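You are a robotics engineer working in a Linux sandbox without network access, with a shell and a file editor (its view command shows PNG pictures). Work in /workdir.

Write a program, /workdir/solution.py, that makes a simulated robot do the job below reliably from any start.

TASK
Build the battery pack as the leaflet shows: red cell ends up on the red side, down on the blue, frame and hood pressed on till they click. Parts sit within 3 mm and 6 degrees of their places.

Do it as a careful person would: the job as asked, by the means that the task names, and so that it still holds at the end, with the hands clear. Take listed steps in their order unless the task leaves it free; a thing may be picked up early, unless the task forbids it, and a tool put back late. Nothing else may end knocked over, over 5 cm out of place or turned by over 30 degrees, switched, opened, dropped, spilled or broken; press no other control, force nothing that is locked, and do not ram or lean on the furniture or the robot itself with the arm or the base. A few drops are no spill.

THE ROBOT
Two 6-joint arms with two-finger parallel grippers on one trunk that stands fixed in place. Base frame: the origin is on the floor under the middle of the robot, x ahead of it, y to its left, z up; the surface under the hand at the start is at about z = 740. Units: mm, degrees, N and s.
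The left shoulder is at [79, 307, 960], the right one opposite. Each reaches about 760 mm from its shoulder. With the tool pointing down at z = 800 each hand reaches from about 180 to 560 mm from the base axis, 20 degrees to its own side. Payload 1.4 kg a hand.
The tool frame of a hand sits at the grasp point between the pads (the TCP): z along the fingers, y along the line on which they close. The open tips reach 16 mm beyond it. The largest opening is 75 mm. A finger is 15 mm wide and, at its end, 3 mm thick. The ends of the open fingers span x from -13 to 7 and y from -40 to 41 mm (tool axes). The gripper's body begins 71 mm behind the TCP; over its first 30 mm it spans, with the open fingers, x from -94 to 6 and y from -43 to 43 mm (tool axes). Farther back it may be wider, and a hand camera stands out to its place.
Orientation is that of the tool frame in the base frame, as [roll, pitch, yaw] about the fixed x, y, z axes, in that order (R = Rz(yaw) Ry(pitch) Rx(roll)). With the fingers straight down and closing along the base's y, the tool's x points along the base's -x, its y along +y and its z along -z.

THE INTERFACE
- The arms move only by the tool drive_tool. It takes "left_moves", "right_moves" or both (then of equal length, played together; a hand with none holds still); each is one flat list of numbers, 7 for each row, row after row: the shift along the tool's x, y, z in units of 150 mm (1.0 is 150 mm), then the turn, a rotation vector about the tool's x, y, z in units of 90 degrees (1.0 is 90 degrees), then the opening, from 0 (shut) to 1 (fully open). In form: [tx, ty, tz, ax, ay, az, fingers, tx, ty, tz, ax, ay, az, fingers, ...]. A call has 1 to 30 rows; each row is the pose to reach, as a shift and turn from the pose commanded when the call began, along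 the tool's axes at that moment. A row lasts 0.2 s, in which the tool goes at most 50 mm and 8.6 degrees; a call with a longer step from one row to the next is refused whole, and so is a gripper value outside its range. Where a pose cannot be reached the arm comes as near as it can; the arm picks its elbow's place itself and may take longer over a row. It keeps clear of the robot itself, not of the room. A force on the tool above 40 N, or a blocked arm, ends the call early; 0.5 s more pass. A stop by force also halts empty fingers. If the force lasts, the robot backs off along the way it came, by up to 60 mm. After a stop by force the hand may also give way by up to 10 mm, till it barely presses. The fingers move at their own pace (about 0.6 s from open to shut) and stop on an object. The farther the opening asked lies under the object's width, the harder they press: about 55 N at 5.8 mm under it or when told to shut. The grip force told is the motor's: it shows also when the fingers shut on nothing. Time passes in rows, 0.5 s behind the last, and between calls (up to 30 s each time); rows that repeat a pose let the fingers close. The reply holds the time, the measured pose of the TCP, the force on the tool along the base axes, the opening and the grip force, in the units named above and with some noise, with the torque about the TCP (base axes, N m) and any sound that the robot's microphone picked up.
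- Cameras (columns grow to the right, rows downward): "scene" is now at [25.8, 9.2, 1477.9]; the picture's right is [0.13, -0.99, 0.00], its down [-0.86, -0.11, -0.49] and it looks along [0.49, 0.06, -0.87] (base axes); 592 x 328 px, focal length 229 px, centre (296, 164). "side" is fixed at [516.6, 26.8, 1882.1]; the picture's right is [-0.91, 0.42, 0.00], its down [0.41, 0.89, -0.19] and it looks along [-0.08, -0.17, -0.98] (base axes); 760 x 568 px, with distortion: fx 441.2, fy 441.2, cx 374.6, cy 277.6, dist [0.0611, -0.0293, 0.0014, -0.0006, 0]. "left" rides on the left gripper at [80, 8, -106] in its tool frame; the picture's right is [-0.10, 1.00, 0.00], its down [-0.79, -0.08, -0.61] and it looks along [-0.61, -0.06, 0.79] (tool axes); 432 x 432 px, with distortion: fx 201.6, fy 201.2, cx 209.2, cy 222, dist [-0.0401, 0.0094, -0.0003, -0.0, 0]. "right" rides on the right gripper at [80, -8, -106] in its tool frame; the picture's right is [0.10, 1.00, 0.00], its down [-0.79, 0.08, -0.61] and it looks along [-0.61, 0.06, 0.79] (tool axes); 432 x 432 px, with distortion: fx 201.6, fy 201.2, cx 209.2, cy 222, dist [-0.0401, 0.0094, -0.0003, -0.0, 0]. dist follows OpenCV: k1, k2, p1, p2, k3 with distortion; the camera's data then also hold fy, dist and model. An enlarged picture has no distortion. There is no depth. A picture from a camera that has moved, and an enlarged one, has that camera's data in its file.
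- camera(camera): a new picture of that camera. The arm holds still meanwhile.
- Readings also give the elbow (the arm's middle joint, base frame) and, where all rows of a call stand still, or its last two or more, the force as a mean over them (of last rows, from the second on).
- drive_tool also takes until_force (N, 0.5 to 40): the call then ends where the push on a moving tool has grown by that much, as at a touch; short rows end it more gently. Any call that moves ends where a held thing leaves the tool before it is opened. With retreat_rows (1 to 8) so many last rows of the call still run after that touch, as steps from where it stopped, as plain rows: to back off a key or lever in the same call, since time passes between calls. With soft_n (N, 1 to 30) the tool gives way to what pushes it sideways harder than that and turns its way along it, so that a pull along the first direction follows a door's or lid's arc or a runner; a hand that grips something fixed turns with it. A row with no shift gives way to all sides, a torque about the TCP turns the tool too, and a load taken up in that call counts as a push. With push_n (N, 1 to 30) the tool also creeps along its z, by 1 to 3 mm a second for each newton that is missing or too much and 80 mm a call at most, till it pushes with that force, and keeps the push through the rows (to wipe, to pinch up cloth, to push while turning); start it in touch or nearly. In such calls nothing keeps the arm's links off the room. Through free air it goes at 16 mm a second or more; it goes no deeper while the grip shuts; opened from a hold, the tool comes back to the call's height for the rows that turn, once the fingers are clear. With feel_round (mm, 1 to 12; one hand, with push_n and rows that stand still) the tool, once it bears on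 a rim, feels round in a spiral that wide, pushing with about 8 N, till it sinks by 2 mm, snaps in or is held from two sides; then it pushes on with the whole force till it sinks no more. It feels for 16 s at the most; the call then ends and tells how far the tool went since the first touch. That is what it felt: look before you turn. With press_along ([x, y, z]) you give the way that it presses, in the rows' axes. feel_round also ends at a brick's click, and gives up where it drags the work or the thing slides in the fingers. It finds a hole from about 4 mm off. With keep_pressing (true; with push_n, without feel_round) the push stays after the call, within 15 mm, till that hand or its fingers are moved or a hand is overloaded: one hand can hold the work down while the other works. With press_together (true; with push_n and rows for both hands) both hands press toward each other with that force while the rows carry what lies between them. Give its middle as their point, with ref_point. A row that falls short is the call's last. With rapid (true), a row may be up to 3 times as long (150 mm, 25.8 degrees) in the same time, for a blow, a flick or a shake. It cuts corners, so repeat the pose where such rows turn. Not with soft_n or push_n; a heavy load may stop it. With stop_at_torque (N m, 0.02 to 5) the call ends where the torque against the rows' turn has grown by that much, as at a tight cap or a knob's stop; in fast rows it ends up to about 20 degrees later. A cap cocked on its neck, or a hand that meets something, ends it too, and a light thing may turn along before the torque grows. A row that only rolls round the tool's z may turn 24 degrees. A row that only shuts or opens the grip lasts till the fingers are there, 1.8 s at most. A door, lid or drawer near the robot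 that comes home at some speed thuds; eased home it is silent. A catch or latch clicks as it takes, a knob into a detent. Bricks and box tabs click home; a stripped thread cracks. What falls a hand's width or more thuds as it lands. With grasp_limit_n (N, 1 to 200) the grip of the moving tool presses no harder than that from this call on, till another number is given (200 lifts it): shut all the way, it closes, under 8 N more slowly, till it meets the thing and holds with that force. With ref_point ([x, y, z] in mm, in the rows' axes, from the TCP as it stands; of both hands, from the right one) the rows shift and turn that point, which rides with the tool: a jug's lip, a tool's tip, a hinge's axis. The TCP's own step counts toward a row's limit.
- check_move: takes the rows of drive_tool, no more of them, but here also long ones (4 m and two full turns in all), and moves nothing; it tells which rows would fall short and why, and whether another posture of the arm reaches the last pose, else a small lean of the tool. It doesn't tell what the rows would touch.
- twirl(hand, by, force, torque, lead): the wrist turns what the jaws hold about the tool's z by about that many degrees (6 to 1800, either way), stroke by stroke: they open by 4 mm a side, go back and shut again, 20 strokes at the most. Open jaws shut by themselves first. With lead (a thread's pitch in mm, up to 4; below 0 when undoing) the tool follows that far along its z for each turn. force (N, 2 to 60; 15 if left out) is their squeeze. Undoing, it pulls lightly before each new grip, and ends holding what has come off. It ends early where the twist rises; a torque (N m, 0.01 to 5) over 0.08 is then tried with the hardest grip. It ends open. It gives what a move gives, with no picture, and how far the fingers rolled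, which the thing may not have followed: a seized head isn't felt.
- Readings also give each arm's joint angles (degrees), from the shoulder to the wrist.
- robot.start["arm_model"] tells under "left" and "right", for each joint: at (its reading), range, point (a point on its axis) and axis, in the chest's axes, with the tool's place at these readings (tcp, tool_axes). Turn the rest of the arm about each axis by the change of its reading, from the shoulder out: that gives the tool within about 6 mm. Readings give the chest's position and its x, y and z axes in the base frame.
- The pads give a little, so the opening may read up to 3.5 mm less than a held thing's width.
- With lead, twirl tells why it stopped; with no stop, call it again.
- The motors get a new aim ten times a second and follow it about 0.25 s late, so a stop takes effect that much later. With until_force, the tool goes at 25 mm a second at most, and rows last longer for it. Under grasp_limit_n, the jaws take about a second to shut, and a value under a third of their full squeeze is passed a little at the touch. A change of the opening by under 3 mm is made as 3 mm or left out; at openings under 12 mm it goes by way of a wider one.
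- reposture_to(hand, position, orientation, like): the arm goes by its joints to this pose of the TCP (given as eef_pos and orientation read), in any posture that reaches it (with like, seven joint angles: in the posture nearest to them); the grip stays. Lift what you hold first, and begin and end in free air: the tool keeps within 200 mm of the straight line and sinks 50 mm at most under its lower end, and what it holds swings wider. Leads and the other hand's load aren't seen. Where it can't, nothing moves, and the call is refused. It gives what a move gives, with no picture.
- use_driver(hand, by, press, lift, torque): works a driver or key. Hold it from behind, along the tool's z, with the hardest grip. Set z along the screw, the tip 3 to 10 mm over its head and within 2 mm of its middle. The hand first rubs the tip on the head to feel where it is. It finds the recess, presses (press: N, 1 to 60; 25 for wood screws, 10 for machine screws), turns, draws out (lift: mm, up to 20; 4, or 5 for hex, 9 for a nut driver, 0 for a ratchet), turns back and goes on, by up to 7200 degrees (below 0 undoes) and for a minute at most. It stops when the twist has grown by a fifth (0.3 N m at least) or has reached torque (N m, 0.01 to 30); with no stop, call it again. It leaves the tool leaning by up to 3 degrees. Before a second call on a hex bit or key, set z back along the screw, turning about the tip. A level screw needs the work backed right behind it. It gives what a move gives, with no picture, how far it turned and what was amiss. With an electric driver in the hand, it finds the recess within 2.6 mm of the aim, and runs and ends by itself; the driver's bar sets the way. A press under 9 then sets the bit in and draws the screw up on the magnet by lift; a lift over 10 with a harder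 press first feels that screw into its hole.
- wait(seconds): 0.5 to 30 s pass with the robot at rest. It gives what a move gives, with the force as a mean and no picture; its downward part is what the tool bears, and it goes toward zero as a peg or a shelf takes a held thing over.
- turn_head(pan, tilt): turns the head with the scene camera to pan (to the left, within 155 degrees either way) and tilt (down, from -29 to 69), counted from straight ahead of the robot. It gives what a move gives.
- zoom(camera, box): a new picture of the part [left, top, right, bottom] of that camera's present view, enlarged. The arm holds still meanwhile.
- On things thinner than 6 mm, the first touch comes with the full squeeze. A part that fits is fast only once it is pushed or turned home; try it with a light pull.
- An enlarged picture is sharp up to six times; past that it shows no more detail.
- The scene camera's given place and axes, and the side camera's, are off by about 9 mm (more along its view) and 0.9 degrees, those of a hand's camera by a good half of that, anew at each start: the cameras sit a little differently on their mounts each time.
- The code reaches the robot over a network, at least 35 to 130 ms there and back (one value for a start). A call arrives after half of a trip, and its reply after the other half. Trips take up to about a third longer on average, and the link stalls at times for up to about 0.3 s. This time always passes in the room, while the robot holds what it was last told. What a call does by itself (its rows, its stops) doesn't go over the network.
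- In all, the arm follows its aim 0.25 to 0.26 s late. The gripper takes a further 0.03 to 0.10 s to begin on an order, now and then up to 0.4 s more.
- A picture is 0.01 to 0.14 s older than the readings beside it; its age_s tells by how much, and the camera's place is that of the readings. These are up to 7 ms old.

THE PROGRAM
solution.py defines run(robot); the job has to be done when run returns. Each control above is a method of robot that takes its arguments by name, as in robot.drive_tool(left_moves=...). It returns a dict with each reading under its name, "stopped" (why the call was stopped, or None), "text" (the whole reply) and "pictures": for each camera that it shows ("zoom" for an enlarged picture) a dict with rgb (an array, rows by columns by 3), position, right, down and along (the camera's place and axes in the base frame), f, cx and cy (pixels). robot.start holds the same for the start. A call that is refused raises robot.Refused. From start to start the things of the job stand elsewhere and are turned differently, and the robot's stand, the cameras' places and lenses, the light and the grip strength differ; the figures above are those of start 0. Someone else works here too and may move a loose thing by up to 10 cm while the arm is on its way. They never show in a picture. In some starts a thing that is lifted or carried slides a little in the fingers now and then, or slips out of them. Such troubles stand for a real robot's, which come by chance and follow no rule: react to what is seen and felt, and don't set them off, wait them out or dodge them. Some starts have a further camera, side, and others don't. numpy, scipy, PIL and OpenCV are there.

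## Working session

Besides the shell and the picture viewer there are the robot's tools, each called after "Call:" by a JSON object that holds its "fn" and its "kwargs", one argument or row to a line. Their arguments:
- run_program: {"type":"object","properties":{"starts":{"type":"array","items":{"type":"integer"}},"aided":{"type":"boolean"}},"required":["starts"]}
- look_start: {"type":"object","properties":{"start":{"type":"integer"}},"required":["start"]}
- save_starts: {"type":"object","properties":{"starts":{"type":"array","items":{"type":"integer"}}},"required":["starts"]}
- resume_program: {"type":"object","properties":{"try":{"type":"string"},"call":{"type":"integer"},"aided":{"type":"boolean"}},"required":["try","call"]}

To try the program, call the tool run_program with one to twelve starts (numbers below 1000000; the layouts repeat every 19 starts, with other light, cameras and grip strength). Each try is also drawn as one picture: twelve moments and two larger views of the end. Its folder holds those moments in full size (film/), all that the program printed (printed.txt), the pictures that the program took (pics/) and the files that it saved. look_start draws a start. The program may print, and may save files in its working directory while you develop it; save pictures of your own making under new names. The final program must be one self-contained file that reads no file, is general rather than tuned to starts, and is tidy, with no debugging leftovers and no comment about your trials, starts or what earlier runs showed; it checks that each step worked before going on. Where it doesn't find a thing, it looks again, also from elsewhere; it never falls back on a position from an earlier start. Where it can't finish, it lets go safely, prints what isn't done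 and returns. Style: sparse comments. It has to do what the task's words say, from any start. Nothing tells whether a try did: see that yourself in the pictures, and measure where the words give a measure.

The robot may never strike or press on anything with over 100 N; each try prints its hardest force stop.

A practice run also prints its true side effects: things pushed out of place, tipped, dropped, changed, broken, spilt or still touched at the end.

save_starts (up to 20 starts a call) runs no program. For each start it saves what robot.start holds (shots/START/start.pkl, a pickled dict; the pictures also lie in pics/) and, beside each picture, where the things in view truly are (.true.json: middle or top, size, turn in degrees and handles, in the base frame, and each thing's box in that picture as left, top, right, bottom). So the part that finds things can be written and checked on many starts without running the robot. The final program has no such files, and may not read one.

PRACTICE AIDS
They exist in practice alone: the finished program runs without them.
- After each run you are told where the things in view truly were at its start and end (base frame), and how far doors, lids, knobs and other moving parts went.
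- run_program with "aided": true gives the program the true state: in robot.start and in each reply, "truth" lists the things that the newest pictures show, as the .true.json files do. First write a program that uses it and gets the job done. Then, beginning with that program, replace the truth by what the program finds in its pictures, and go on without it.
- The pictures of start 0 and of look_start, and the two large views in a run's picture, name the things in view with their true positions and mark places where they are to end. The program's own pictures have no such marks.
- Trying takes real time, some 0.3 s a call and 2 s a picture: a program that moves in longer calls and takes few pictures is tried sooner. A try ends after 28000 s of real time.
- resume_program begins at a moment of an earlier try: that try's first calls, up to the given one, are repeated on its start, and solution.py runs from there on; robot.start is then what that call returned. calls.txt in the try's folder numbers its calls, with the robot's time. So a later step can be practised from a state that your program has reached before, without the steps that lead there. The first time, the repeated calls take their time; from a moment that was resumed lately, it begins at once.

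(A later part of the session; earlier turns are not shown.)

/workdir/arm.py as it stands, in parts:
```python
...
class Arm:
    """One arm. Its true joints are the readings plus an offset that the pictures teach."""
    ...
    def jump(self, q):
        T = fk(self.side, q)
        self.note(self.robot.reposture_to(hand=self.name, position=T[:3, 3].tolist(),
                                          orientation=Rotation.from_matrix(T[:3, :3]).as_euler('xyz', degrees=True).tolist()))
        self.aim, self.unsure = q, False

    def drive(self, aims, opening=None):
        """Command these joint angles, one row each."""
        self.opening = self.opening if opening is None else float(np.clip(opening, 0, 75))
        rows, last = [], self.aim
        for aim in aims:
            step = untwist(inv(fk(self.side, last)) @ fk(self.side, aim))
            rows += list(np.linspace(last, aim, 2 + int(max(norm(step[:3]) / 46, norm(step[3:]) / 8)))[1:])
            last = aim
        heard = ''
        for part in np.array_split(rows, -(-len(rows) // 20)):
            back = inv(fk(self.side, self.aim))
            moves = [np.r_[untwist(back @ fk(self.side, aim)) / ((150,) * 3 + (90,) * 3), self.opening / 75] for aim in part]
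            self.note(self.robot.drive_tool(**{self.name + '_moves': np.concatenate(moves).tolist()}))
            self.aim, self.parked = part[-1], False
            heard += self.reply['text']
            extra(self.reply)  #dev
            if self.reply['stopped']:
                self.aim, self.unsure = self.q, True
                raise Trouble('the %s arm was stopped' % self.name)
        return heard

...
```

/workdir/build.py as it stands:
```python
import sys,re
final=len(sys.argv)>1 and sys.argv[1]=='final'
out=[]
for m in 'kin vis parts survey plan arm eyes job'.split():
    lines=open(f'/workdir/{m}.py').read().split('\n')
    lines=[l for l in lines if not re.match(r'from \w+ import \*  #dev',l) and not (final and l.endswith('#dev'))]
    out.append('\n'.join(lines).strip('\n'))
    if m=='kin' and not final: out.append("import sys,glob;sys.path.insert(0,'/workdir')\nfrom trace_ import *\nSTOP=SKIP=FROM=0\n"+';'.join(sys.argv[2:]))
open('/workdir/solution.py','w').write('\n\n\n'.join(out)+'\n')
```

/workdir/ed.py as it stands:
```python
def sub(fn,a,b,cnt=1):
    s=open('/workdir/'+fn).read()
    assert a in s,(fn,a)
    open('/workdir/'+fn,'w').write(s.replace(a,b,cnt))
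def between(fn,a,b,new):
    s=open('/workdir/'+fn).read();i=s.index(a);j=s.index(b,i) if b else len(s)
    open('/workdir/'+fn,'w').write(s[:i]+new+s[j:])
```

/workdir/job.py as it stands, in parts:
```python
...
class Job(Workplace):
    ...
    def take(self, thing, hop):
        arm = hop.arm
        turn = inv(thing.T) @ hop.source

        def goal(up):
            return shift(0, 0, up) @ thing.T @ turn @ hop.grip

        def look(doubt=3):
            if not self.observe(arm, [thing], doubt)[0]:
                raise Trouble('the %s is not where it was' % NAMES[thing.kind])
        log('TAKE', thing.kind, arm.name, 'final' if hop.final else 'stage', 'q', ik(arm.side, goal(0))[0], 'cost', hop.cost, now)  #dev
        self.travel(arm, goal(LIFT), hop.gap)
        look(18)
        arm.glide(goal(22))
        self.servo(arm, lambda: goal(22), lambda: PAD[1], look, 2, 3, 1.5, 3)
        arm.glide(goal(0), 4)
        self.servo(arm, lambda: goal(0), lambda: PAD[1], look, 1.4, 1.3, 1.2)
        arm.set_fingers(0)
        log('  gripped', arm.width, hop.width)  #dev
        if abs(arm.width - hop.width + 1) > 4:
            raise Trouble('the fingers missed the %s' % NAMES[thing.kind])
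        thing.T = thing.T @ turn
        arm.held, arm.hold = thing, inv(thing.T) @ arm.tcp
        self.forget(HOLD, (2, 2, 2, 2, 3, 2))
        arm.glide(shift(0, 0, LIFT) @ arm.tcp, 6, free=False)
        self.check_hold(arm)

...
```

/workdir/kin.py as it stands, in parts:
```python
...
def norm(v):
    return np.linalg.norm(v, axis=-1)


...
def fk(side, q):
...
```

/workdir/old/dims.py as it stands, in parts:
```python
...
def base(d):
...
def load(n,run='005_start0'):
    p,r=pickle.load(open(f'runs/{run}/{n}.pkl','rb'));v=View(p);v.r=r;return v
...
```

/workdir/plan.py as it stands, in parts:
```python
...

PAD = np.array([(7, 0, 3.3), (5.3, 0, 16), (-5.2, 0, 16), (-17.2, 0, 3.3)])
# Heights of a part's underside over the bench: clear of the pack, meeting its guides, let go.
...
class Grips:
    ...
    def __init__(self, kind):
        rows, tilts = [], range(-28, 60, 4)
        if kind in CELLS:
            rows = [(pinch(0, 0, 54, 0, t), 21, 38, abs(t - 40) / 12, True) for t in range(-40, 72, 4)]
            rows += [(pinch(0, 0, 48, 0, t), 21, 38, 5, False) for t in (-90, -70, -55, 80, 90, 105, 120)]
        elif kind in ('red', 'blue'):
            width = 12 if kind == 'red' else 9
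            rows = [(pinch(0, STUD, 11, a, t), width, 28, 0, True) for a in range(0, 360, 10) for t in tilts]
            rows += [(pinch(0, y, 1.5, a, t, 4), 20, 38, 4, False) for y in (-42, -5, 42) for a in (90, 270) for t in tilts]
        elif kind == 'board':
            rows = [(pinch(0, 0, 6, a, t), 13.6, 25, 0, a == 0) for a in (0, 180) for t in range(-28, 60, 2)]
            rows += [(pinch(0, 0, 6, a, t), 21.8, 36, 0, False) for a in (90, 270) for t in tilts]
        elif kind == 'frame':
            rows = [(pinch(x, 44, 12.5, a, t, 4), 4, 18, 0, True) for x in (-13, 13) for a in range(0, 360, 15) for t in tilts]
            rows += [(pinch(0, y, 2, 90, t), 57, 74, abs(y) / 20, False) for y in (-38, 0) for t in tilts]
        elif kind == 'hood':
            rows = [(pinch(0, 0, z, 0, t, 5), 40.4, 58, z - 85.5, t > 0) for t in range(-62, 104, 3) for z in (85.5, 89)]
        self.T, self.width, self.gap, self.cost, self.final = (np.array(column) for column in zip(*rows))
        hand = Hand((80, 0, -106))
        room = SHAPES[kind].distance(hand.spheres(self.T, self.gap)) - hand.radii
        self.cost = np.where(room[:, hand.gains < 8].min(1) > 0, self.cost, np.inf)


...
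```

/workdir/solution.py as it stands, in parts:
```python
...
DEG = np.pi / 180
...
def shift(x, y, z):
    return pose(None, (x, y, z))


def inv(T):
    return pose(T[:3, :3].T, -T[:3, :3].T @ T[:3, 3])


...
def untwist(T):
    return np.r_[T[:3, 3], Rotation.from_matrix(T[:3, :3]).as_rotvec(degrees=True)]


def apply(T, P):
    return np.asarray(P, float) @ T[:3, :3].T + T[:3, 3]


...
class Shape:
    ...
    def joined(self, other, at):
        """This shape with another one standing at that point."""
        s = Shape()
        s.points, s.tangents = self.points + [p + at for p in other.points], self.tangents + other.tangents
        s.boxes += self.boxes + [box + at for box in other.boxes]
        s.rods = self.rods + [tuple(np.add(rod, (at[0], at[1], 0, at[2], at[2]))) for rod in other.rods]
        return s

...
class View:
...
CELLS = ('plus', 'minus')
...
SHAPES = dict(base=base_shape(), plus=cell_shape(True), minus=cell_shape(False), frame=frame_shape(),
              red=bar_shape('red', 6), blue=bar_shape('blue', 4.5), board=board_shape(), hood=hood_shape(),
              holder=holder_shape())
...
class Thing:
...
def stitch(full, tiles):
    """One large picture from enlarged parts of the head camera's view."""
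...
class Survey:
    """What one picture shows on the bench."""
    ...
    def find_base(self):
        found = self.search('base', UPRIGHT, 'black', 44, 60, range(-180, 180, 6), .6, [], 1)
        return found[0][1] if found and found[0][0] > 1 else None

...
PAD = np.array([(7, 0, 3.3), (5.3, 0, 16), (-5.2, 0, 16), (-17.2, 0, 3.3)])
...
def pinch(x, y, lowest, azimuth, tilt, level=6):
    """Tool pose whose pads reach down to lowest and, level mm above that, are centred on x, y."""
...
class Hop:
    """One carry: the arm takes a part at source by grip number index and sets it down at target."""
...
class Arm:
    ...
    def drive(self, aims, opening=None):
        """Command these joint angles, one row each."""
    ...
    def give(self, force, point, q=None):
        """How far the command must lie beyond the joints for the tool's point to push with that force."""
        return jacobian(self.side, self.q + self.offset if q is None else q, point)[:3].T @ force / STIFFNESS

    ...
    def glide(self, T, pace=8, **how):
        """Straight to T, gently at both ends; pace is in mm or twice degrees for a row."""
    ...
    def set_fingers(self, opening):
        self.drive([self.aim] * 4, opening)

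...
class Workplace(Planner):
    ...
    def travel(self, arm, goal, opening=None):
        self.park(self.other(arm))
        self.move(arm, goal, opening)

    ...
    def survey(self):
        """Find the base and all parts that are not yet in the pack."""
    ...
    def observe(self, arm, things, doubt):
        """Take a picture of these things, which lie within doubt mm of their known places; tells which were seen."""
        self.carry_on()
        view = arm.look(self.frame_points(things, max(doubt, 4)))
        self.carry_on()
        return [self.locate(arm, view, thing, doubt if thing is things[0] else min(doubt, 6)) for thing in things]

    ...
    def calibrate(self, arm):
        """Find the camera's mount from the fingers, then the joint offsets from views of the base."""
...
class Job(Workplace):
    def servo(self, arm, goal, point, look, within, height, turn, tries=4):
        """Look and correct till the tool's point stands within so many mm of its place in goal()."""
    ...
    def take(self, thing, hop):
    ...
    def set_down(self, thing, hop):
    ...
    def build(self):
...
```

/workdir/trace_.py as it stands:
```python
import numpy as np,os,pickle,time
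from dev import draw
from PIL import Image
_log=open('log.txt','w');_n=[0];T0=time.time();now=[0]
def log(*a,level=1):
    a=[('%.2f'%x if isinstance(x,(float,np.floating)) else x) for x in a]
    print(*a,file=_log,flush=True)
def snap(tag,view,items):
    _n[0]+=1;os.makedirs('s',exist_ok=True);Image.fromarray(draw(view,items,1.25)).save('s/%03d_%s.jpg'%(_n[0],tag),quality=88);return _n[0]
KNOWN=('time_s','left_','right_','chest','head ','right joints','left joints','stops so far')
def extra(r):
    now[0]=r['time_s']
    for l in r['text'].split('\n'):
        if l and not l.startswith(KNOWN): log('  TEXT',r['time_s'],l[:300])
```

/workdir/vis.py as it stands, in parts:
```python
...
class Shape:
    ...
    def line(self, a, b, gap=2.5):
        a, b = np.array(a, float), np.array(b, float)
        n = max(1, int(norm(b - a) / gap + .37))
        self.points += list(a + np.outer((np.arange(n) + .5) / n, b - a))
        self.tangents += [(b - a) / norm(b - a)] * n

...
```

View /tmp/m.png

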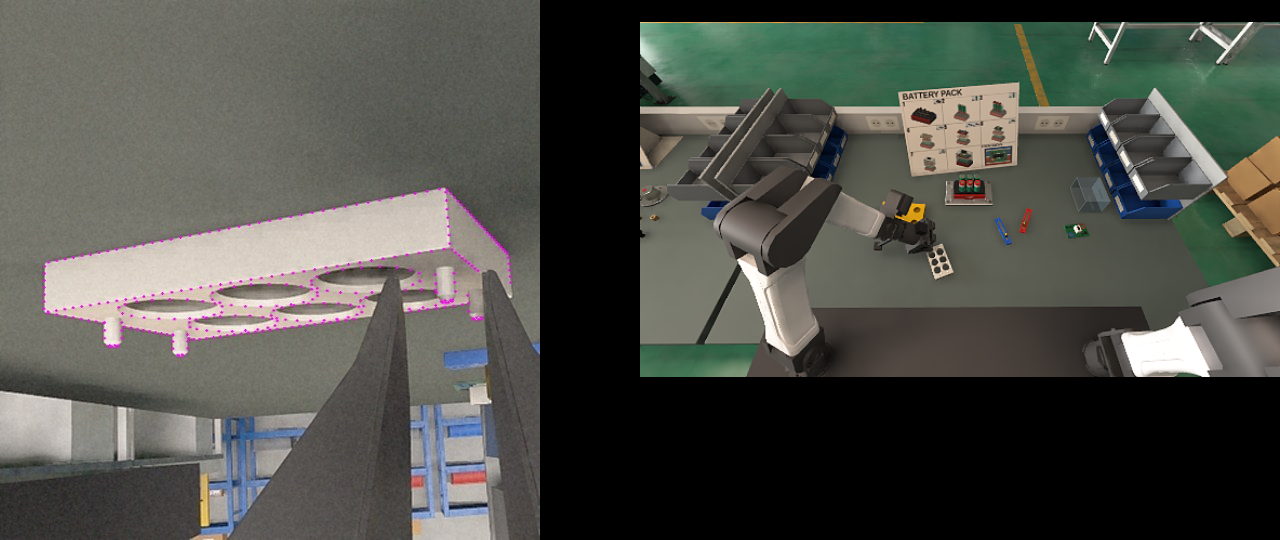

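```bash
cd /workdir && grep TEXT runs/013_start0/log.txt | cut -c100-400; cat > xb.sh <<'E'
#!/bin/bash
# xb.sh expfile [dev vars] : dev build with run() replaced by the experiment's
f=$1; shift; cd /workdir; python3 build.py dev "$@"; cat $f >> solution.py
E
chmod +x xb.sh; cat > x1.py <<'E'


def begin(robot, arms=(0, 1)):
    J = Job(robot)
    skipped, J.todo = J.todo[:SKIP], J.todo[SKIP:]
    if FROM:
        S = Survey(View(stitch(*pickle.load(open('/workdir/runs/%s/survey0.pkl' % FROM, 'rb')))))
        J.base, J.walls, J.bench = S.find_base(), S.walls, cv2.convexHull(S.xy[S.bench].astype(np.float32))
    for kind, seat in skipped:
        if kind in CELLS or kind == 'frame': J.base.shape = J.base.shape.joined(SHAPES[kind], seat[:3, 3])
        else: J.placed.append(Thing(kind, J.base.T @ seat))
    J.survey()
    for k in arms: J.calibrate(J.arms[k])
    return J
E
cp x1.py xbegin.py; cat >> x1.py <<'E'


def run(robot):
    J = begin(robot, (0,)); arm = J.arms[0]
    fr = [t for t in J.loose if t.kind == 'frame'][0]
    yaw = np.arctan2(fr.T[1, 0], fr.T[0, 0]) / DEG
    az = min((-yaw - 45) % 360 + k for k in (0,)); 
    base_az = [a for a in (0, 90, 180, 270) if np.cos((a + yaw + 45) * DEG) > .7][0]
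    log('yaw', yaw, base_az)
    for tilt in (0, 25, 52):
        G = pinch(0, 42, 12, base_az, tilt, .1)
        goal = lambda up: shift(0, 0, up) @ fr.T @ G
        J.travel(arm, goal(30), 0); J.observe(arm, [fr], 15)
        arm.glide(goal(5)); J.servo(arm, lambda: goal(5), lambda: PAD[1], lambda: J.observe(arm, [fr], 3), 1, 1, 1)
        arm.glide(goal(-1), 2, free=False)
        arm.drive([arm.aim + arm.give((0, 0, -4), PAD[1])] * 3)
        J.observe(arm, [fr], 3); J.observe(arm, [fr], 3)
        log('TOUCH', tilt, 'pad', apply(inv(fr.T) @ arm.tcp, PAD)[:, 2] - 12, arm.force)
        arm.glide(goal(30), free=False)
    for name, G, width, gap, limit in (('pin1.5', pinch(13, 44, 13.5, base_az, 40, 3.5), 4, 14, 200), ('pin1.5 soft', pinch(13, 44, 13.5, base_az, 40, 3.5), 4, 14, 25),
                                       ('pin2.5', pinch(-13, 44, 14.5, base_az, 40, 3), 4, 14, 200)):
        hop = Hop(arm, 'frame', 0, fr.T, fr.T, False, 0); hop.grip, hop.width, hop.gap = G, width, gap
        robot.drive_tool(left_moves=[0, 0, 0, 0, 0, 0, arm.opening / 75], grasp_limit_n=limit)
        log('GRIP', name)
        try:
            J.take(fr, hop)
            log('HOLD', untwist(G @ inv(arm.hold)), arm.reply['left_finger_force'])
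            J.set_down(fr, hop)
        except Trouble as t:
            log('TROUBLE', t); arm.held = None; arm.set_fingers(gap); arm.glide(shift(0, 0, 40) @ arm.tcp, free=False)
E
./xb.sh x1.py SKIP=6 "FROM='009_start0'"
```

```text
dings are from after the stop); the commanded pose is now the measured one
```

Call:
{"fn": "resume_program", "kwargs": {
  "try": "009_start0",
  "call": 291
}}

```text
start 0: the program ran to its end; ended at 606 s after 118 calls; force stops 0; side effects: none; picture: runs/014_start0/film.png
truly, at the start (base frame, mm): green pack cell middle [613.0, 86.0, 775.0], turned -39.0 degrees; green pack cell middle [519.0, 355.0, 775.0], turned -179.0 degrees; green pack cell middle [417.0, -35.0, 775.0], turned 68.0 degrees; green pack cell middle [500.0, 143.0, 779.0], turned -95.0 degrees; green pack cell middle [454.0, 197.0, 779.0], turned -95.0 degrees; green pack cell middle [508.0, 242.0, 779.0], turned -95.0 degrees; red bus bar middle [463.0, -233.0, 754.0], turned -24.0 degrees; blue bus bar middle [423.0, -150.0, 754.0], turned -162.0 degrees; green circuit board middle [425.0, -397.0, 749.0], turned 97.0 degrees; white spacer frame middle [318.0, 59.0, 749.0], turned -158.0 degrees; clear pack hood middle [553.0, -473.0, 773.0], turned 1.0 degrees; thing middle [521.0, 565.0, 778.0], turned -90.0 degrees; yellow cell holder middle [479.0, 195.0, 751.0], turned -95.0 degrees; thing middle [627.0, 565.0, 778.0], turned -90.0 degrees; thing middle [519.0, -645.0, 779.0], turned -90.0 degrees
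truly, at the end (base frame, mm): green pack cell middle [567.0, -66.0, 789.0], turned -58.0 degrees; green pack cell middle [568.0, -41.0, 789.0], turned 146.0 degrees; green pack cell middle [567.0, -14.0, 789.0], turned 57.0 degrees; green pack cell middle [593.0, -41.0, 789.0], turned -101.0 degrees; green pack cell middle [593.0, -66.0, 789.0], turned -123.0 degrees; green pack cell middle [594.0, -15.0, 789.0], turned -121.0 degrees; red bus bar middle [463.0, -233.0, 754.0], turned -24.0 degrees; blue bus bar middle [423.0, -150.0, 754.0], turned -162.0 degrees; green circuit board middle [425.0, -397.0, 749.0], turned 97.0 degrees; white spacer frame middle [324.0, 51.0, 749.0], turned -157.0 degrees; clear pack hood middle [553.0, -473.0, 773.0], turned 1.0 degrees; yellow cell holder middle [476.0, 193.0, 751.0], turned -95.0 degrees; pack base middle [581.0, -40.0, 781.0], turned -90.0 degrees
```

```bash
cd /workdir && ./lg 014 yaw | grep -v "servo\|TAKE"
```

```text
yaw 111.71 180
 see 5 l frame q 0.78 moved [-4.96 4.26 -2.62 0.94 0.09 -1.45]
 see 6 l frame q 0.79 moved [0.11 0.59 -0.37 0.08 0.22 0.04]
 see 7 l frame q 0.79 moved [-0.12 -0.31 0.04 -0.06 0.19 0.08]
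 see 8 l frame q 0.80 moved [0.32 -1.23 -0.66 0.01 0.13 0.17]
 see 9 l frame q 0.80 moved [-0.23 -0.1 -0.36 -0.03 0.09 0.02]
TOUCH 0 pad [13.05 0.35 0.33 13.02] [-0.28 -0.2 5.93]
 see 10 l frame q 0.78 moved [-1.04 -1.42 1.16 -0.41 0.39 0.36]
 see 11 l frame q 0.80 moved [-0.38 0.82 -0.38 -0.1 0.14 -0.07]
 see 12 l frame q 0.80 moved [0.15 -0.09 -0.47 -0.15 0.03 0.59]
 see 13 l frame q 0.79 moved [-0.22 -0.08 -0.17 -0.13 0.04 0.07]
TOUCH 25 pad [11.47 0.66 5.06 21.62] [-0.34 0.17 6.56]
 see 14 l frame q 0.79 moved [-0.88 -1.69 0.55 -0.04 0.29 0.25]
 see 15 l frame q 0.79 moved [-0.51 0.57 -0.25 -0.04 0.2 0.1 ]
 see 16 l frame q 0.78 moved [0.07 -0.15 -0.02 0. 0.16 0.03]
 see 17 l frame q 0.80 moved [-0.29 0.14 -0.26 -0.02 0.12 0.03]
 see 18 l frame q 0.80 moved [0.28 -0.56 0.41 0.02 0.11 0.09]
 see 19 l frame q 0.79 moved [-0.27 0.59 0.27 -0.01 -0. -0.2 ]
 see 20 l frame q 0.80 moved [-0.11 0.24 -1.2 -0.15 -0.27 0.45]
 see 21 l frame q 0.80 moved [-0.11 -0.01 -0.03 -0.15 -0.05 0.03]
TOUCH 52 pad [7.17 0.81 9.15 26.4 ] [-0.34 0.5 5.52]
GRIP pin1.5
 see 22 l frame q 0.78 moved [-0.43 0.24 0.17 -0.02 -0.07 -0.5 ]
 see 23 l frame q 0.78 moved [-0.03 0.19 -0.03 -0.02 -0.01 0.04]
 see 24 l frame q 0.78 moved [0.27 -0.44 0.16 0.01 0.08 0.11]
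 gripped 2.30 4
 see 25 l frame q 0.80 moved [-1.68 -1.27 1.01 -0.13 0.21 1.23]
HOLD [1.23 -0.37 -0.37 -0.02 -0.42 1.27] 54.80
 see 26 l frame q 0.80 moved [-0.38 -0.09 -0.11 -0.01 -0.04 0.09]
 down [-3.09 -0.85 0.64 -0.13 0.44 -0.02]
 see 27 l frame q 0.78 moved [-3.79 -1.38 0.05 0.05 0.02 -0.13]
GRIP pin1.5 soft
 see 28 l frame q 0.77 moved [-0.5 1.43 0.17 -0.03 -0.02 -0.25]
 see 29 l frame q 0.77 moved [0.18 0.32 0.07 0.03 -0.09 0.01]
 see 30 l frame q 0.79 moved [-0.07 0.01 0.12 0.01 0.11 -0. ]
 gripped 2.70 4
 see 31 l frame q 0.80 moved [0.01 -0.7 0.04 0.02 0.09 1. ]
HOLD [1.7 -0.33 -0.12 -0.01 -0.13 0.94] 29.50
 see 32 l frame q 0.79 moved [-0.08 -0.04 -0.05 -0. -0.04 0.06]
 down [-3.44 -0.57 0.29 -0.27 0.81 -0.09]
 see 33 l frame q 0.77 moved [-2.94 -0.94 -0.02 -0.01 -0.06 0.17]
GRIP pin2.5
 see 34 l frame q 0.78 moved [-0.64 1.16 0.15 -0.01 -0.08 -0.14]
 see 35 l frame q 0.78 moved [0.17 0.21 0.01 0.1 0.08 -0.05]
 see 36 l frame q 0.78 moved [0.5 -0.83 0.43 -0.01 0.07 0.13]
 gripped 2.30 4
 see 37 l frame q 0.79 moved [-0.11 0.83 -0.06 -0.11 0.02 -0.24]
HOLD [-1.15 -0.2 0.77 -0.03 0.16 -0.12] 55.00
 see 38 l frame q 0.79 moved [0.13 0.02 0.04 0.02 0. -0.09]
 down [-1.8 0.58 -0.24 -0.08 0.33 -0.12]
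 see 39 l frame q 0.78 moved [-1.78 0.3 -0.01 -0. -0.01 0.09]
```

```bash
cd /workdir && python3 - <<'E'
from ed import *
sub('plan.py',"PAD = np.array([(7, 0, 3.3), (5.3, 0, 16), (-5.2, 0, 16), (-17.2, 0, 3.3)])","PAD = np.array([(7, 0, 3.3), (5.7, 0, 16.4), (-5.4, 0, 16.4), (-17.2, 0, 3.3)])")
sub('plan.py',"pinch(x, 44, 12.5, a, t, 4), 4, 18, 0, True)","pinch(x, 44, 13.5, a, t, 3.5), 4, 14, 0, True)")
sub('job.py',"look, 1.4, 1.3, 1.2)","look, 1.4, .7 if thing.kind == 'frame' else 1.3, 1.2)")
E
python3 build.py dev STOP=1 SKIP=6 "FROM='009_start0'"
```

```text
(no output)
```

Call:
{"fn": "resume_program", "kwargs": {
  "try": "009_start0",
  "call": 291
}}

```text
start 0: the program crashed; ended at 621 s after 107 calls; force stops 0; side effects: tp frame is still touched; picture: runs/015_start0/film.png
truly, at the start (base frame, mm): green pack cell middle [613.0, 86.0, 775.0], turned -39.0 degrees; green pack cell middle [519.0, 355.0, 775.0], turned -179.0 degrees; green pack cell middle [417.0, -35.0, 775.0], turned 68.0 degrees; green pack cell middle [500.0, 143.0, 779.0], turned -95.0 degrees; green pack cell middle [454.0, 197.0, 779.0], turned -95.0 degrees; green pack cell middle [508.0, 242.0, 779.0], turned -95.0 degrees; red bus bar middle [463.0, -233.0, 754.0], turned -24.0 degrees; blue bus bar middle [423.0, -150.0, 754.0], turned -162.0 degrees; green circuit board middle [425.0, -397.0, 749.0], turned 97.0 degrees; white spacer frame middle [318.0, 59.0, 749.0], turned -158.0 degrees; clear pack hood middle [553.0, -473.0, 773.0], turned 1.0 degrees; thing middle [521.0, 565.0, 778.0], turned -90.0 degrees; yellow cell holder middle [479.0, 195.0, 751.0], turned -95.0 degrees; thing middle [627.0, 565.0, 778.0], turned -90.0 degrees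; thing middle [519.0, -645.0, 779.0], turned -90.0 degrees
truly, at the end (base frame, mm): green pack cell middle [567.0, -65.0, 789.0], turned -58.0 degrees; green pack cell middle [567.0, -40.0, 789.0], turned 146.0 degrees; green pack cell middle [567.0, -14.0, 789.0], turned 57.0 degrees; green pack cell middle [593.0, -40.0, 789.0], turned -101.0 degrees; green pack cell middle [593.0, -65.0, 789.0], turned -123.0 degrees; green pack cell middle [593.0, -14.0, 789.0], turned -121.0 degrees; red bus bar middle [463.0, -233.0, 754.0], turned -24.0 degrees; blue bus bar middle [423.0, -150.0, 754.0], turned -162.0 degrees; green circuit board middle [425.0, -397.0, 749.0], turned 97.0 degrees; white spacer frame middle [580.0, -40.0, 822.0], turned -90.0 degrees; clear pack hood middle [553.0, -473.0, 773.0], turned 1.0 degrees; pack base middle [580.0, -40.0, 781.0], turned -90.0 degrees; battery pack leaflet middle [785.0, -15.0, 873.0], turned -82.0 degrees; yellow cell holder middle [476.0, 193.0, 751.0], turned -95.0 degrees
Traceback (most recent call last):
  File "solution.py", line 1633, in run
    Job(robot).build()
    ~~~~~~~~~~~~~~~~^^
  File "solution.py", line 1623, in build
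    self.insert(thing, hop, seat)
    ~~~~~~~~~~~^^^^^^^^^^^^^^^^^^
  File "solution.py", line 1539, in insert
    self.settle(thing, seat, watcher or arm)
    ~~~~~~~~~~~^^^^^^^^^^^^^^^^^^^^^^^^^^^^^
  File "solution.py", line 1595, in settle
    clicked = self.press(thing, seat, max(error[2], 0)) and clicks
              ~~~~~~~~~~^^^^^^^^^^^^^^^^^^^^^^^^^^^^^^^
  File "solution.py", line 1576, in press
    clicked = arm.push(forces, PAD[1])
  File "solution.py", line 1123, in push
    clicked = 'click' in self.drive(list(np.linspace(self.aim, aim, rows + 1)[1:]) + [aim] * 2).lower()
                         ~~~~~~~~~~^^^^^^^^^^^^^^^^^^^^^^^^^^^^^^^^^^^^^^^^^^^^^^^^^^^^^^^^^^^^
  File "solution.py", line 1050, in drive
    raise Trouble('the %s arm was stopped' % self.name)
<run_path>.Trouble: the right arm was stopped
```

```bash
cd /workdir && V="offset\|  mv \| see .* q 0.[6789]" ./lg 015 TAKE
```

```text
TAKE frame left final q [-22.28 28.05 130.6 -3.71 37.37 52.42] cost 3.83 [512.5]
 servo [0.45 1.44 -1.09] 0.29
 servo [1.04 0.98 -0.8 ] 0.16
 servo [0.71 0.17 0.11] 0.38
 gripped 2.70 4
INSERT frame q [-31.99 49.61 70.96 16.88 -11.51 -12.27] [545.3]
WATCH [-58.82 -215.93 238.17 1. ] [11.21 45.29 53.32 62.66 -36.95 -59.29]
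 servo [-1.33 -0.96 -0.42] 0.26
 servo [2.82 -0.53 3.09] 0.77
 servo [1.09 0.27 1.78] 0.32
 servo [1.11 0.26 2.15] 0.33
 servo [-1.08 0.93 0.64] 0.45
 servo [0.39 -0.46 2.79] 0.04
 servo [0.56 -0.48 2.75] 0.07
 inserted [-0.2 1.09 2.55 0.07 0.12 0.19] [-1. 0.6 0. ]
 push 2.50 moved [-1.77 0.96 -8.91] force [-1.42 0.68 1.08] dq [0.02 -0.14 0.52 0.22 0.11 0.12] False
 inserted [-0.29 0.58 -5.5 -0.34 -0.22 0.31] [0.7 0. 2. ]
 seated 56 frame 0.77 [0.09 -0.35 1.58 0.02 -0.07 0.03]
PRESS frame right [28.13 53.84 62.77 26.75 10.87 14.23] [589.3]
 servo [0.16 -1.48 -2.44] 0.47
 push 3 moved [-0.3 -0.01 -1.43] force [-0.94 -0.89 4.11] dq [-0.04 -0.86 -0. 0.2 -0.03 -0.1 ] False
 push 7 moved [-0.86 -0.42 -1.28] force [-2. -1.27 9.02] dq [-0.09 -0.79 -0.32 0.71 -0.17 -0.18] False
 push 11 moved [-1.71 -1.05 -0.98] force [-1. -0.83 13.83] dq [-0.1 -0.78 -0.55 1.25 -0.14 -0.14] False
 push 15 moved [-3.34 -1.81 -1.85] force [-1.45 -0.91 18.13] dq [-0.03 -0.96 -0.1 1.23 0.05 -0.05] False
 TEXT 620.80 heard: snap
 TEXT 620.80 stopped in row 6 (right hand): the arm was blocked (hand on something outside); the commanded pose is now the measured one
```

```bash
cd /workdir && tail -3 runs/015_start0/calls.txt; cp xbegin.py x1.py; cat >> x1.py <<'E'


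def run(robot):
    robot.drive_tool(right_moves=[-.1, 0, -.2, 0, 0, 0, .3])
    J = begin(robot, (1,)); arm = J.arms[1]
    for tilt, out, rows, hold, forces in ((36, 0, 4, 2, (10, 15, 17, 19, 21, 24, 28)), (36, .25, 4, 2, (10, 15, 18, 21, 24, 27, 30)), (54, 0, 4, 2, (8, 11, 13, 15, 17, 19, 22)),
                              (36, 0, 3, 0, (24,)), (36, .2, 3, 0, (30,))):
        G = pinch(0, 0, 84, 0, tilt, .1)
        goal = lambda up: shift(0, 0, up) @ J.base.T @ G
        J.travel(arm, goal(25), 23); J.observe(arm, [J.base], 10)
        arm.glide(goal(5)); J.servo(arm, lambda: goal(5), lambda: PAD[1], lambda: J.observe(arm, [J.base], 3), 1.5, 2, 1.5)
        arm.glide(goal(-1), 2, free=False)
        rest, per, start = arm.q, arm.give((out, 0, -1), PAD[1]), apply(arm.tcp, PAD[1])
        log('TEST', tilt, out, per)
        try:
            for f in forces:
                aim = rest + per * f
                arm.drive(list(np.linspace(arm.aim, aim, rows + 1)[1:]) + [aim] * hold)
                e = untwist(inv(fk(-1, arm.q)) @ fk(-1, aim))
                log('F', f, 'force', arm.force, 'moved', apply(arm.tcp, PAD[1]) - start, 'qerr', aim - arm.q, 'tcp', norm(e[:3]), norm(e[3:]))
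            arm.drive(np.linspace(arm.aim, arm.q, 8)[1:])
        except Trouble as t:
            log('STOP at', f, arm.force, apply(arm.tcp, PAD[1]) - start)
        arm.glide(goal(25), 5, free=False)
E
./xb.sh x1.py SKIP=7 "FROM='009_start0'"
```

```text
396 616.7 s drive_tool
397 618.5 s drive_tool
398 620.8 s drive_tool
```

Call:
{"fn": "resume_program", "kwargs": {
  "try": "015_start0",
  "call": 398
}}

```text
start 0: the program ran to its end; ended at 758 s after 85 calls; force stops 0; side effects: none; picture: runs/016_start0/film.png
truly, at the start (base frame, mm): green pack cell middle [613.0, 86.0, 775.0], turned -39.0 degrees; green pack cell middle [519.0, 355.0, 775.0], turned -179.0 degrees; green pack cell middle [417.0, -35.0, 775.0], turned 68.0 degrees; green pack cell middle [500.0, 143.0, 779.0], turned -95.0 degrees; green pack cell middle [454.0, 197.0, 779.0], turned -95.0 degrees; green pack cell middle [508.0, 242.0, 779.0], turned -95.0 degrees; red bus bar middle [463.0, -233.0, 754.0], turned -24.0 degrees; blue bus bar middle [423.0, -150.0, 754.0], turned -162.0 degrees; green circuit board middle [425.0, -397.0, 749.0], turned 97.0 degrees; white spacer frame middle [318.0, 59.0, 749.0], turned -158.0 degrees; clear pack hood middle [553.0, -473.0, 773.0], turned 1.0 degrees; thing middle [521.0, 565.0, 778.0], turned -90.0 degrees; yellow cell holder middle [479.0, 195.0, 751.0], turned -95.0 degrees; thing middle [627.0, 565.0, 778.0], turned -90.0 degrees; thing middle [519.0, -645.0, 779.0], turned -90.0 degrees
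truly, at the end (base frame, mm): green pack cell middle [567.0, -65.0, 789.0], turned -58.0 degrees; green pack cell middle [568.0, -40.0, 789.0], turned 146.0 degrees; green pack cell middle [568.0, -14.0, 789.0], turned 57.0 degrees; green pack cell middle [593.0, -40.0, 789.0], turned -101.0 degrees; green pack cell middle [593.0, -65.0, 789.0], turned -123.0 degrees; green pack cell middle [594.0, -14.0, 789.0], turned -121.0 degrees; red bus bar middle [463.0, -233.0, 754.0], turned -24.0 degrees; blue bus bar middle [423.0, -150.0, 754.0], turned -162.0 degrees; green circuit board middle [425.0, -397.0, 749.0], turned 97.0 degrees; white spacer frame middle [581.0, -40.0, 822.0], turned -90.0 degrees; clear pack hood middle [553.0, -473.0, 773.0], turned 1.0 degrees; pack base middle [581.0, -40.0, 781.0], turned -90.0 degrees; battery pack leaflet middle [785.0, -15.0, 873.0], turned -82.0 degrees; yellow cell holder middle [476.0, 193.0, 751.0], turned -95.0 degrees
```

```bash
cd /workdir && V="offset\|  mv \| see .* q 0.[6789]\|servo" ./lg 016 TEST
```

```text
TEST 36 0 [-0. 0.42 0.25 0.57 -0.16 0. ]
F 10 force [0.24 0.48 9.42] moved [-2.94 0.59 -3.42] qerr [0.02 3.93 2.65 5.16 -0.97 -0.02] tcp 70.60 11.78
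F 15 force [0.57 0.45 15.31] moved [-5.06 0.1 -4.9 ] qerr [-0.02 6.21 3.4 7.95 -1.7 -0.03] tcp 103.72 17.65
F 17 force [0. -0.22 16.98] moved [-5.65 -0.04 -5.47] qerr [-0.02 6.72 4.55 8.46 -2.02 -0.1 ] tcp 116.93 19.85
 TEXT 689.10 stopped in row 6 (right hand): the arm was blocked (hand on something outside); the commanded pose is now the measured one
STOP at 19 [0.12 -0.09 18.95] [1.44 1.42 -0.22]
TEST 36 0.25 [-0.05 0.4 0.21 0.27 -0.05 -0. ]
F 10 force [-0.13 0.69 10.52] moved [0.26 -2.41 -2.35] qerr [-0.28 4.07 1.5 3.1 -0.53 -0.05] tcp 58.20 8.70
F 15 force [-2.38 -0.44 14.49] moved [-0.55 -3.03 -3.55] qerr [-0.51 6.07 2.36 4.41 -0.78 -0.09] tcp 86.34 12.89
F 18 force [-2.81 0.24 17.54] moved [-0.65 -3.3 -4.43] qerr [-0.62 6.81 3.83 4.56 -0.85 -0.04] tcp 103.21 15.23
F 21 force [-4.1 0. 20.2] moved [-0.89 -3.57 -4.97] qerr [-0.76 8.31 3.72 5.91 -1.02 -0.02] tcp 119.79 17.97
F 24 force [-4.56 -0.32 22.93] moved [-2.41 -4.34 -7.19] qerr [-0.88 9.11 4.87 6. -1.03 0.05] tcp 134.43 20.00
F 27 force [-4.77 -0.2 25.87] moved [-4.09 -5.41 -10.46] qerr [-1.03 10.06 5.45 6.54 -1.23 0.02] tcp 147.78 22.08
 TEXT 712.20 stopped in row 1 (right hand): the arm was blocked (hand on something outside); the commanded pose is now the measured one
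STOP at 30 [1.2 1.7 2.6] [2.44 -1.64 -0.78]
TEST 54 0 [-0. 0.42 0.28 0.9 -0.23 0. ]
F 8 force [-0.39 -0.13 7.9 ] moved [-1.97 -0.74 -2.36] qerr [0.05 3.36 2.04 6.8 -1.57 -0.08] tcp 72.80 12.33
 TEXT 727.30 stopped in row 6 (right hand): the arm was blocked (hand on something outside); the commanded pose is now the measured one
STOP at 11 [0.11 0.18 10.92] [2.31 -0.11 2.76]
TEST 36 0 [0. 0.42 0.25 0.57 -0.16 -0. ]
 TEXT 743.10 stopped in row 6 (right hand): the arm was blocked (hand on something outside); the commanded pose is now the measured one
STOP at 24 [1.8 0.4 2.6] [-0.07 1.77 -1.72]
TEST 36 0.20 [-0.04 0.4 0.22 0.34 -0.08 -0. ]
 TEXT 755.10 stopped in row 6 (right hand): the arm was blocked (hand on something outside); the commanded pose is now the measured one
STOP at 30 [-2.1 -0.6 4.5] [1.42 -2.47 -2.13]
```

```bash
cd /workdir && python3 - <<'E'
from ed import *
sub('arm.py',"def drive(self, aims, opening=None):","def drive(self, aims, opening=None, rapid=False):")
sub('arm.py',"int(max(norm(step[:3]) / 46, norm(step[3:]) / 8)))","int(max(norm(step[:3]) / 46, norm(step[3:]) / 8) / (1 + 2 * rapid)))")
sub('arm.py',"self.robot.drive_tool(**{self.name + '_moves': np.concatenate(moves).tolist()})","self.robot.drive_tool(**{self.name + '_moves': np.concatenate(moves).tolist()}, rapid=rapid)")
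E
cp xbegin.py x1.py; cat >> x1.py <<'E'


def run(robot):
    robot.drive_tool(right_moves=[-.1, 0, -.2, 0, 0, 0, .3])
    J = begin(robot, (1,)); arm = J.arms[1]
    for tilt, out, rapid, hold, f in ((54, .15, False, 8, 20), (54, .15, True, 8, 20), (54, .15, True, 2, 26), (54, .15, False, 8, 28), (66, .15, True, 8, 24), (40, .15, True, 8, 30)):
        G = pinch(0, 0, 84, 0, tilt, .1)
        goal = lambda up: shift(0, 0, up) @ J.base.T @ G
        J.travel(arm, goal(25), 23); J.observe(arm, [J.base], 10)
        arm.glide(goal(5)); J.servo(arm, lambda: goal(5), lambda: PAD[1], lambda: J.observe(arm, [J.base], 3), 1.5, 2, 1.5)
        arm.glide(goal(-1), 2, free=False)
        rest, per, start = arm.q, arm.give((out, 0, -1), PAD[1]), apply(arm.tcp, PAD[1])
        pre = 7 / np.abs(per).max()
        arm.drive(list(np.linspace(arm.aim, rest + per * pre, 5)[1:]))
        e = untwist(inv(fk(-1, arm.aim)) @ fk(-1, rest + per * f))
        log('TEST', tilt, rapid, f, per, 'pre', pre, 'step', norm(e[:3]), norm(e[3:]), now)
        try:
            arm.drive([rest + per * f] * (1 + hold), rapid=rapid)
            log('F', f, 'force', arm.force, 'moved', apply(arm.tcp, PAD[1]) - start, now)
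            arm.drive(np.linspace(arm.aim, arm.q, 8)[1:])
        except Trouble as t:
            log('STOP at', f, arm.force, arm.reply['right_ft_force'], apply(arm.tcp, PAD[1]) - start, now)
        arm.glide(goal(25), 5, free=False)
E
./xb.sh x1.py SKIP=7 "FROM='009_start0'"
```

```text
(no output)
```

Call:
{"fn": "resume_program", "kwargs": {
  "try": "015_start0",
  "call": 398
}}

```text
start 0: the program ran to its end; ended at 763 s after 93 calls; force stops 0; side effects: none; picture: runs/017_start0/film.png
truly, at the start (base frame, mm): green pack cell middle [613.0, 86.0, 775.0], turned -39.0 degrees; green pack cell middle [519.0, 355.0, 775.0], turned -179.0 degrees; green pack cell middle [417.0, -35.0, 775.0], turned 68.0 degrees; green pack cell middle [500.0, 143.0, 779.0], turned -95.0 degrees; green pack cell middle [454.0, 197.0, 779.0], turned -95.0 degrees; green pack cell middle [508.0, 242.0, 779.0], turned -95.0 degrees; red bus bar middle [463.0, -233.0, 754.0], turned -24.0 degrees; blue bus bar middle [423.0, -150.0, 754.0], turned -162.0 degrees; green circuit board middle [425.0, -397.0, 749.0], turned 97.0 degrees; white spacer frame middle [318.0, 59.0, 749.0], turned -158.0 degrees; clear pack hood middle [553.0, -473.0, 773.0], turned 1.0 degrees; thing middle [521.0, 565.0, 778.0], turned -90.0 degrees; yellow cell holder middle [479.0, 195.0, 751.0], turned -95.0 degrees; thing middle [627.0, 565.0, 778.0], turned -90.0 degrees; thing middle [519.0, -645.0, 779.0], turned -90.0 degrees
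truly, at the end (base frame, mm): green pack cell middle [567.0, -65.0, 789.0], turned -58.0 degrees; green pack cell middle [568.0, -40.0, 789.0], turned 146.0 degrees; green pack cell middle [568.0, -14.0, 789.0], turned 57.0 degrees; green pack cell middle [594.0, -40.0, 789.0], turned -101.0 degrees; green pack cell middle [593.0, -65.0, 789.0], turned -123.0 degrees; green pack cell middle [594.0, -14.0, 789.0], turned -121.0 degrees; red bus bar middle [463.0, -233.0, 754.0], turned -24.0 degrees; blue bus bar middle [423.0, -150.0, 754.0], turned -162.0 degrees; green circuit board middle [425.0, -397.0, 749.0], turned 97.0 degrees; white spacer frame middle [581.0, -40.0, 822.0], turned -90.0 degrees; clear pack hood middle [553.0, -473.0, 773.0], turned 1.0 degrees; pack base middle [581.0, -40.0, 781.0], turned -90.0 degrees; battery pack leaflet middle [785.0, -15.0, 873.0], turned -82.0 degrees; yellow cell holder middle [476.0, 193.0, 751.0], turned -95.0 degrees
```

```bash
cd /workdir && V="offset\|  mv \| see .* q 0.[6789]\|servo" ./lg 017 TEST
```

```text
TEST 54 False 20 [-0.03 0.41 0.25 0.77 -0.18 -0. ] pre 9.05 step 90.42 15.74 [679.6]
 TEXT 682.70 stopped in row 10 (right hand): the arm was blocked (hand on something outside); the commanded pose is now the measured one
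STOP at 20 [-1.58 -0.24 19.01] [-0.8, -0.4, 2.2] [2. -0.61 -0.08] [682.7]
TEST 54 True 20 [-0.03 0.41 0.25 0.77 -0.18 -0. ] pre 9.15 step 89.09 15.50 [695.2]
 TEXT 698.10 stopped in row 9 (right hand): the arm was blocked (hand on something outside); the commanded pose is now the measured one
STOP at 20 [-1.04 -0.16 18.59] [-0.1, -0.1, 1.6] [3.89 -2.2 -0.19] [698.1]
TEST 54 True 26 [-0.03 0.41 0.25 0.78 -0.18 0. ] pre 9.03 step 138.07 24.45 [710.9]
 TEXT 712.80 stopped in row 4 (right hand): the arm was blocked (hand on something outside); the commanded pose is now the measured one
STOP at 26 [-1.18 -0.47 23.07] [-2.1, -1.2, 1.4] [2.62 -2.12 0.33] [712.8]
TEST 54 False 28 [-0.03 0.41 0.25 0.77 -0.18 -0. ] pre 9.13 step 151.54 27.01 [723.4]
 TEXT 726.90 stopped in row 12 (right hand): the arm was blocked (hand on something outside); the commanded pose is now the measured one
STOP at 28 [-0.04 0.53 25.56] [-3.7, -1.5, 2.5] [3.21 -8.36 -0.19] [726.9]
TEST 66 True 24 [-0.03 0.41 0.25 0.97 -0.19 0. ] pre 7.21 step 154.07 27.48 [738.6]
 TEXT 741.70 stopped in row 10 (right hand): the arm was blocked (hand on something outside); the commanded pose is now the measured one
STOP at 24 [-0.74 0.31 22.47] [-2.3, -1.6, 0.8] [1.6 -4. 1.67] [741.7]
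TEST 40 True 30 [-0.03 0.41 0.24 0.48 -0.13 0. ] pre 14.47 step 102.04 17.65 [758.4]
 TEXT 759.70 stopped in row 4 (right hand): the arm was blocked (hand on something outside); the commanded pose is now the measured one
STOP at 30 [-2.51 0.08 26.11] [-2.9, -0.8, 5.0] [0.38 -0.83 -1.15] [759.7]
```

```bash
cd /workdir && V="offset\| see " ./lg 015 WATCH | head -22
```

```text
WATCH [-58.82 -215.93 238.17 1. ] [11.21 45.29 53.32 62.66 -36.95 -59.29]
 mv l dq [-0.23 0.29 1.68 -1.99 0.53 -0.66] err [-0.02 0.05 0.11 -0.23 -0.07 -0.03] lag [-0.12 0.59 0.17 -0.21 0.38 -0.13]
 servo [-1.33 -0.96 -0.42] 0.26
 mv l dq [0. 0. 0. 0.15 0.41 -0. ] err [0. -0.03 0.37 0.2 0.27 0.03] lag [-0.12 0.62 -0.2 0.09 0.07 -0.17]
 servo [2.82 -0.53 3.09] 0.77
 mv l dq [0. 0. 0. -0.66 -0.27 0.08] err [-0. 0.09 -0.13 0.32 0.09 -0.02] lag [-0.12 0.53 0.1 -0.66 -0.33 0.13]
 servo [1.09 0.27 1.78] 0.32
 mv l dq [0. 0. 0. -0.2 -0.21 0.06] err [0.05 0.03 -0.03 0.19 0.24 -0.02] lag [-0.17 0.5 0.13 -0.68 -0.51 0.14]
 servo [1.11 0.26 2.15] 0.33
 mv l dq [0. -0.17 0. -0.1 -0.21 0.04] err [-0.03 0.05 0.21 -0.69 0.09 -0.02] lag [-0.1 -0.66 -0.08 0.12 -0.47 0.1 ]
 servo [-1.08 0.93 0.64] 0.45
 mv l dq [0. -0.18 0. 0.45 -0.05 0.03] err [-0.02 0.17 0.18 -0.17 -0.11 -0.05] lag [-0.08 -0.8 -0.21 0.37 -0.31 0.12]
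 servo [0.39 -0.46 2.79] 0.04
 mv l dq [0. -0.26 0. 0.01 0.04 -0.02] err [-0.01 0.23 0.04 -0.02 -0.09 0.09] lag [-0.07 -0.94 -0.07 0.29 -0.27 0.06]
 servo [0.56 -0.48 2.75] 0.07
 mv l dq [-0.02 0.58 0.2 -0.78 -0.06 -0.07] err [0.02 -0.28 0.08 0.34 -0.15 -0.1 ] lag [-0.06 0.9 0.15 -0.6 -0.22 -0.05]
 inserted [-0.2 1.09 2.55 0.07 0.12 0.19] [-1. 0.6 0. ]
 push 2.50 moved [-1.77 0.96 -8.91] force [-1.42 0.68 1.08] dq [0.02 -0.14 0.52 0.22 0.11 0.12] False
 inserted [-0.29 0.58 -5.5 -0.34 -0.22 0.31] [0.7 0. 2. ]
 mv l dq [-0. -2.16 -3.16 5.32 -0. 0. ] err [0.01 0.21 0.62 -0.24 0.15 0.06] lag [0.01 -1.02 -0.65 0.52 -0.02 -0.02]
 seated 56 frame 0.77 [0.09 -0.35 1.58 0.02 -0.07 0.03]
PRESS frame right [28.13 53.84 62.77 26.75 10.87 14.23] [589.3]
```

```bash
cd /workdir && cat > x1.py <<'E'


def run(robot):
    arm = Arm(robot, 'left'); q0 = np.array([-20, 45, 70, 15, -10, -10.])
    arm.jump(np.array([-20, 25, 75, 30, -10, -10.])); arm.drive([q0, q0])
    rec = []
    def go(tag, a, rows=3):
        arm.drive(list(np.linspace(arm.aim, a, rows + 1)[1:]))
        rec.append((tag, a - q0, arm.q - q0, np.array(arm.reply['left_joint angles'])[[0, 1, 3, 4, 5, 6]] - (0, 0, 0, 0, 90, 0) - q0))
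    for k in range(6): go('null', q0)
    for j in (3, 2, 1, 4):
        for v in np.r_[np.arange(1, 9) * .2, 1.6 - np.arange(1, 17) * .2, -1.6 + np.arange(1, 5) * .4]:
            go('J%d' % (j + 1), q0 + np.eye(6)[j] * v)
    pickle.dump(rec, open('rec.pkl', 'wb'))
E
./xb.sh x1.py
```

```text
(no output)
```

Call:
{"fn": "run_program", "kwargs": {
  "starts": [0]
}}

```text
start 0: the program ran to its end; ended at 143 s after 120 calls; force stops 0; side effects: none; picture: runs/018_start0/film.png
truly, at the start (base frame, mm): green pack cell middle [613.0, 86.0, 775.0], turned -39.0 degrees; green pack cell middle [519.0, 355.0, 775.0], turned -179.0 degrees; green pack cell middle [417.0, -35.0, 775.0], turned 68.0 degrees; green pack cell middle [500.0, 143.0, 779.0], turned -95.0 degrees; green pack cell middle [454.0, 197.0, 779.0], turned -95.0 degrees; green pack cell middle [508.0, 242.0, 779.0], turned -95.0 degrees; red bus bar middle [463.0, -233.0, 754.0], turned -24.0 degrees; blue bus bar middle [423.0, -150.0, 754.0], turned -162.0 degrees; green circuit board middle [425.0, -397.0, 749.0], turned 97.0 degrees; white spacer frame middle [318.0, 59.0, 749.0], turned -158.0 degrees; clear pack hood middle [553.0, -473.0, 773.0], turned 1.0 degrees; thing middle [521.0, 565.0, 778.0], turned -90.0 degrees; yellow cell holder middle [479.0, 195.0, 751.0], turned -95.0 degrees; thing middle [627.0, 565.0, 778.0], turned -90.0 degrees; thing middle [519.0, -645.0, 779.0], turned -90.0 degrees
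truly, at the end (base frame, mm): green pack cell middle [613.0, 86.0, 775.0], turned -39.0 degrees; green pack cell middle [519.0, 355.0, 775.0], turned -179.0 degrees; green pack cell middle [417.0, -35.0, 775.0], turned 68.0 degrees; green pack cell middle [500.0, 143.0, 779.0], turned -95.0 degrees; green pack cell middle [454.0, 197.0, 779.0], turned -95.0 degrees; green pack cell middle [508.0, 242.0, 779.0], turned -95.0 degrees; red bus bar middle [463.0, -233.0, 754.0], turned -24.0 degrees; blue bus bar middle [423.0, -150.0, 754.0], turned -162.0 degrees; green circuit board middle [425.0, -397.0, 749.0], turned 97.0 degrees; white spacer frame middle [318.0, 59.0, 749.0], turned -158.0 degrees; clear pack hood middle [553.0, -473.0, 773.0], turned 1.0 degrees; battery pack leaflet middle [785.0, -15.0, 873.0], turned -82.0 degrees; pack base middle [580.0, -40.0, 781.0], turned -90.0 degrees; yellow cell holder middle [479.0, 195.0, 751.0], turned -95.0 degrees; thing middle [519.0, -645.0, 779.0], turned -90.0 degrees
```

```bash
cd /workdir && cat > pl.py <<'E'
import pickle,sys,numpy as np,cv2
rec=pickle.load(open(sys.argv[1],'rb'));n=len(rec);W=1200;H=150
im=np.full((H*5,W,3),255,np.uint8)
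for j in range(5):
    for v in np.arange(-2,2.1,.5): cv2.line(im,(0,int(H*j+H/2-v*35)),(W,int(H*j+H/2-v*35)),(225,225,225) if v else (150,150,150),1)
    for col,c in ((1,(0,0,0)),(2,(0,0,255)),(3,(255,100,0))):
        P=np.array([(10+i*(W-20)/n,H*j+H/2-r[col][j]*35) for i,r in enumerate(rec)]).astype(np.int32);cv2.polylines(im,[P],False,c,1,cv2.LINE_AA)
    cv2.putText(im,'J%d'%(j+1),(2,H*j+20),0,.6,(0,0,0))
cv2.imwrite('/tmp/m.png',im)
E
python3 pl.py runs/018_start0/rec.pkl
```

```text
(no output)
```

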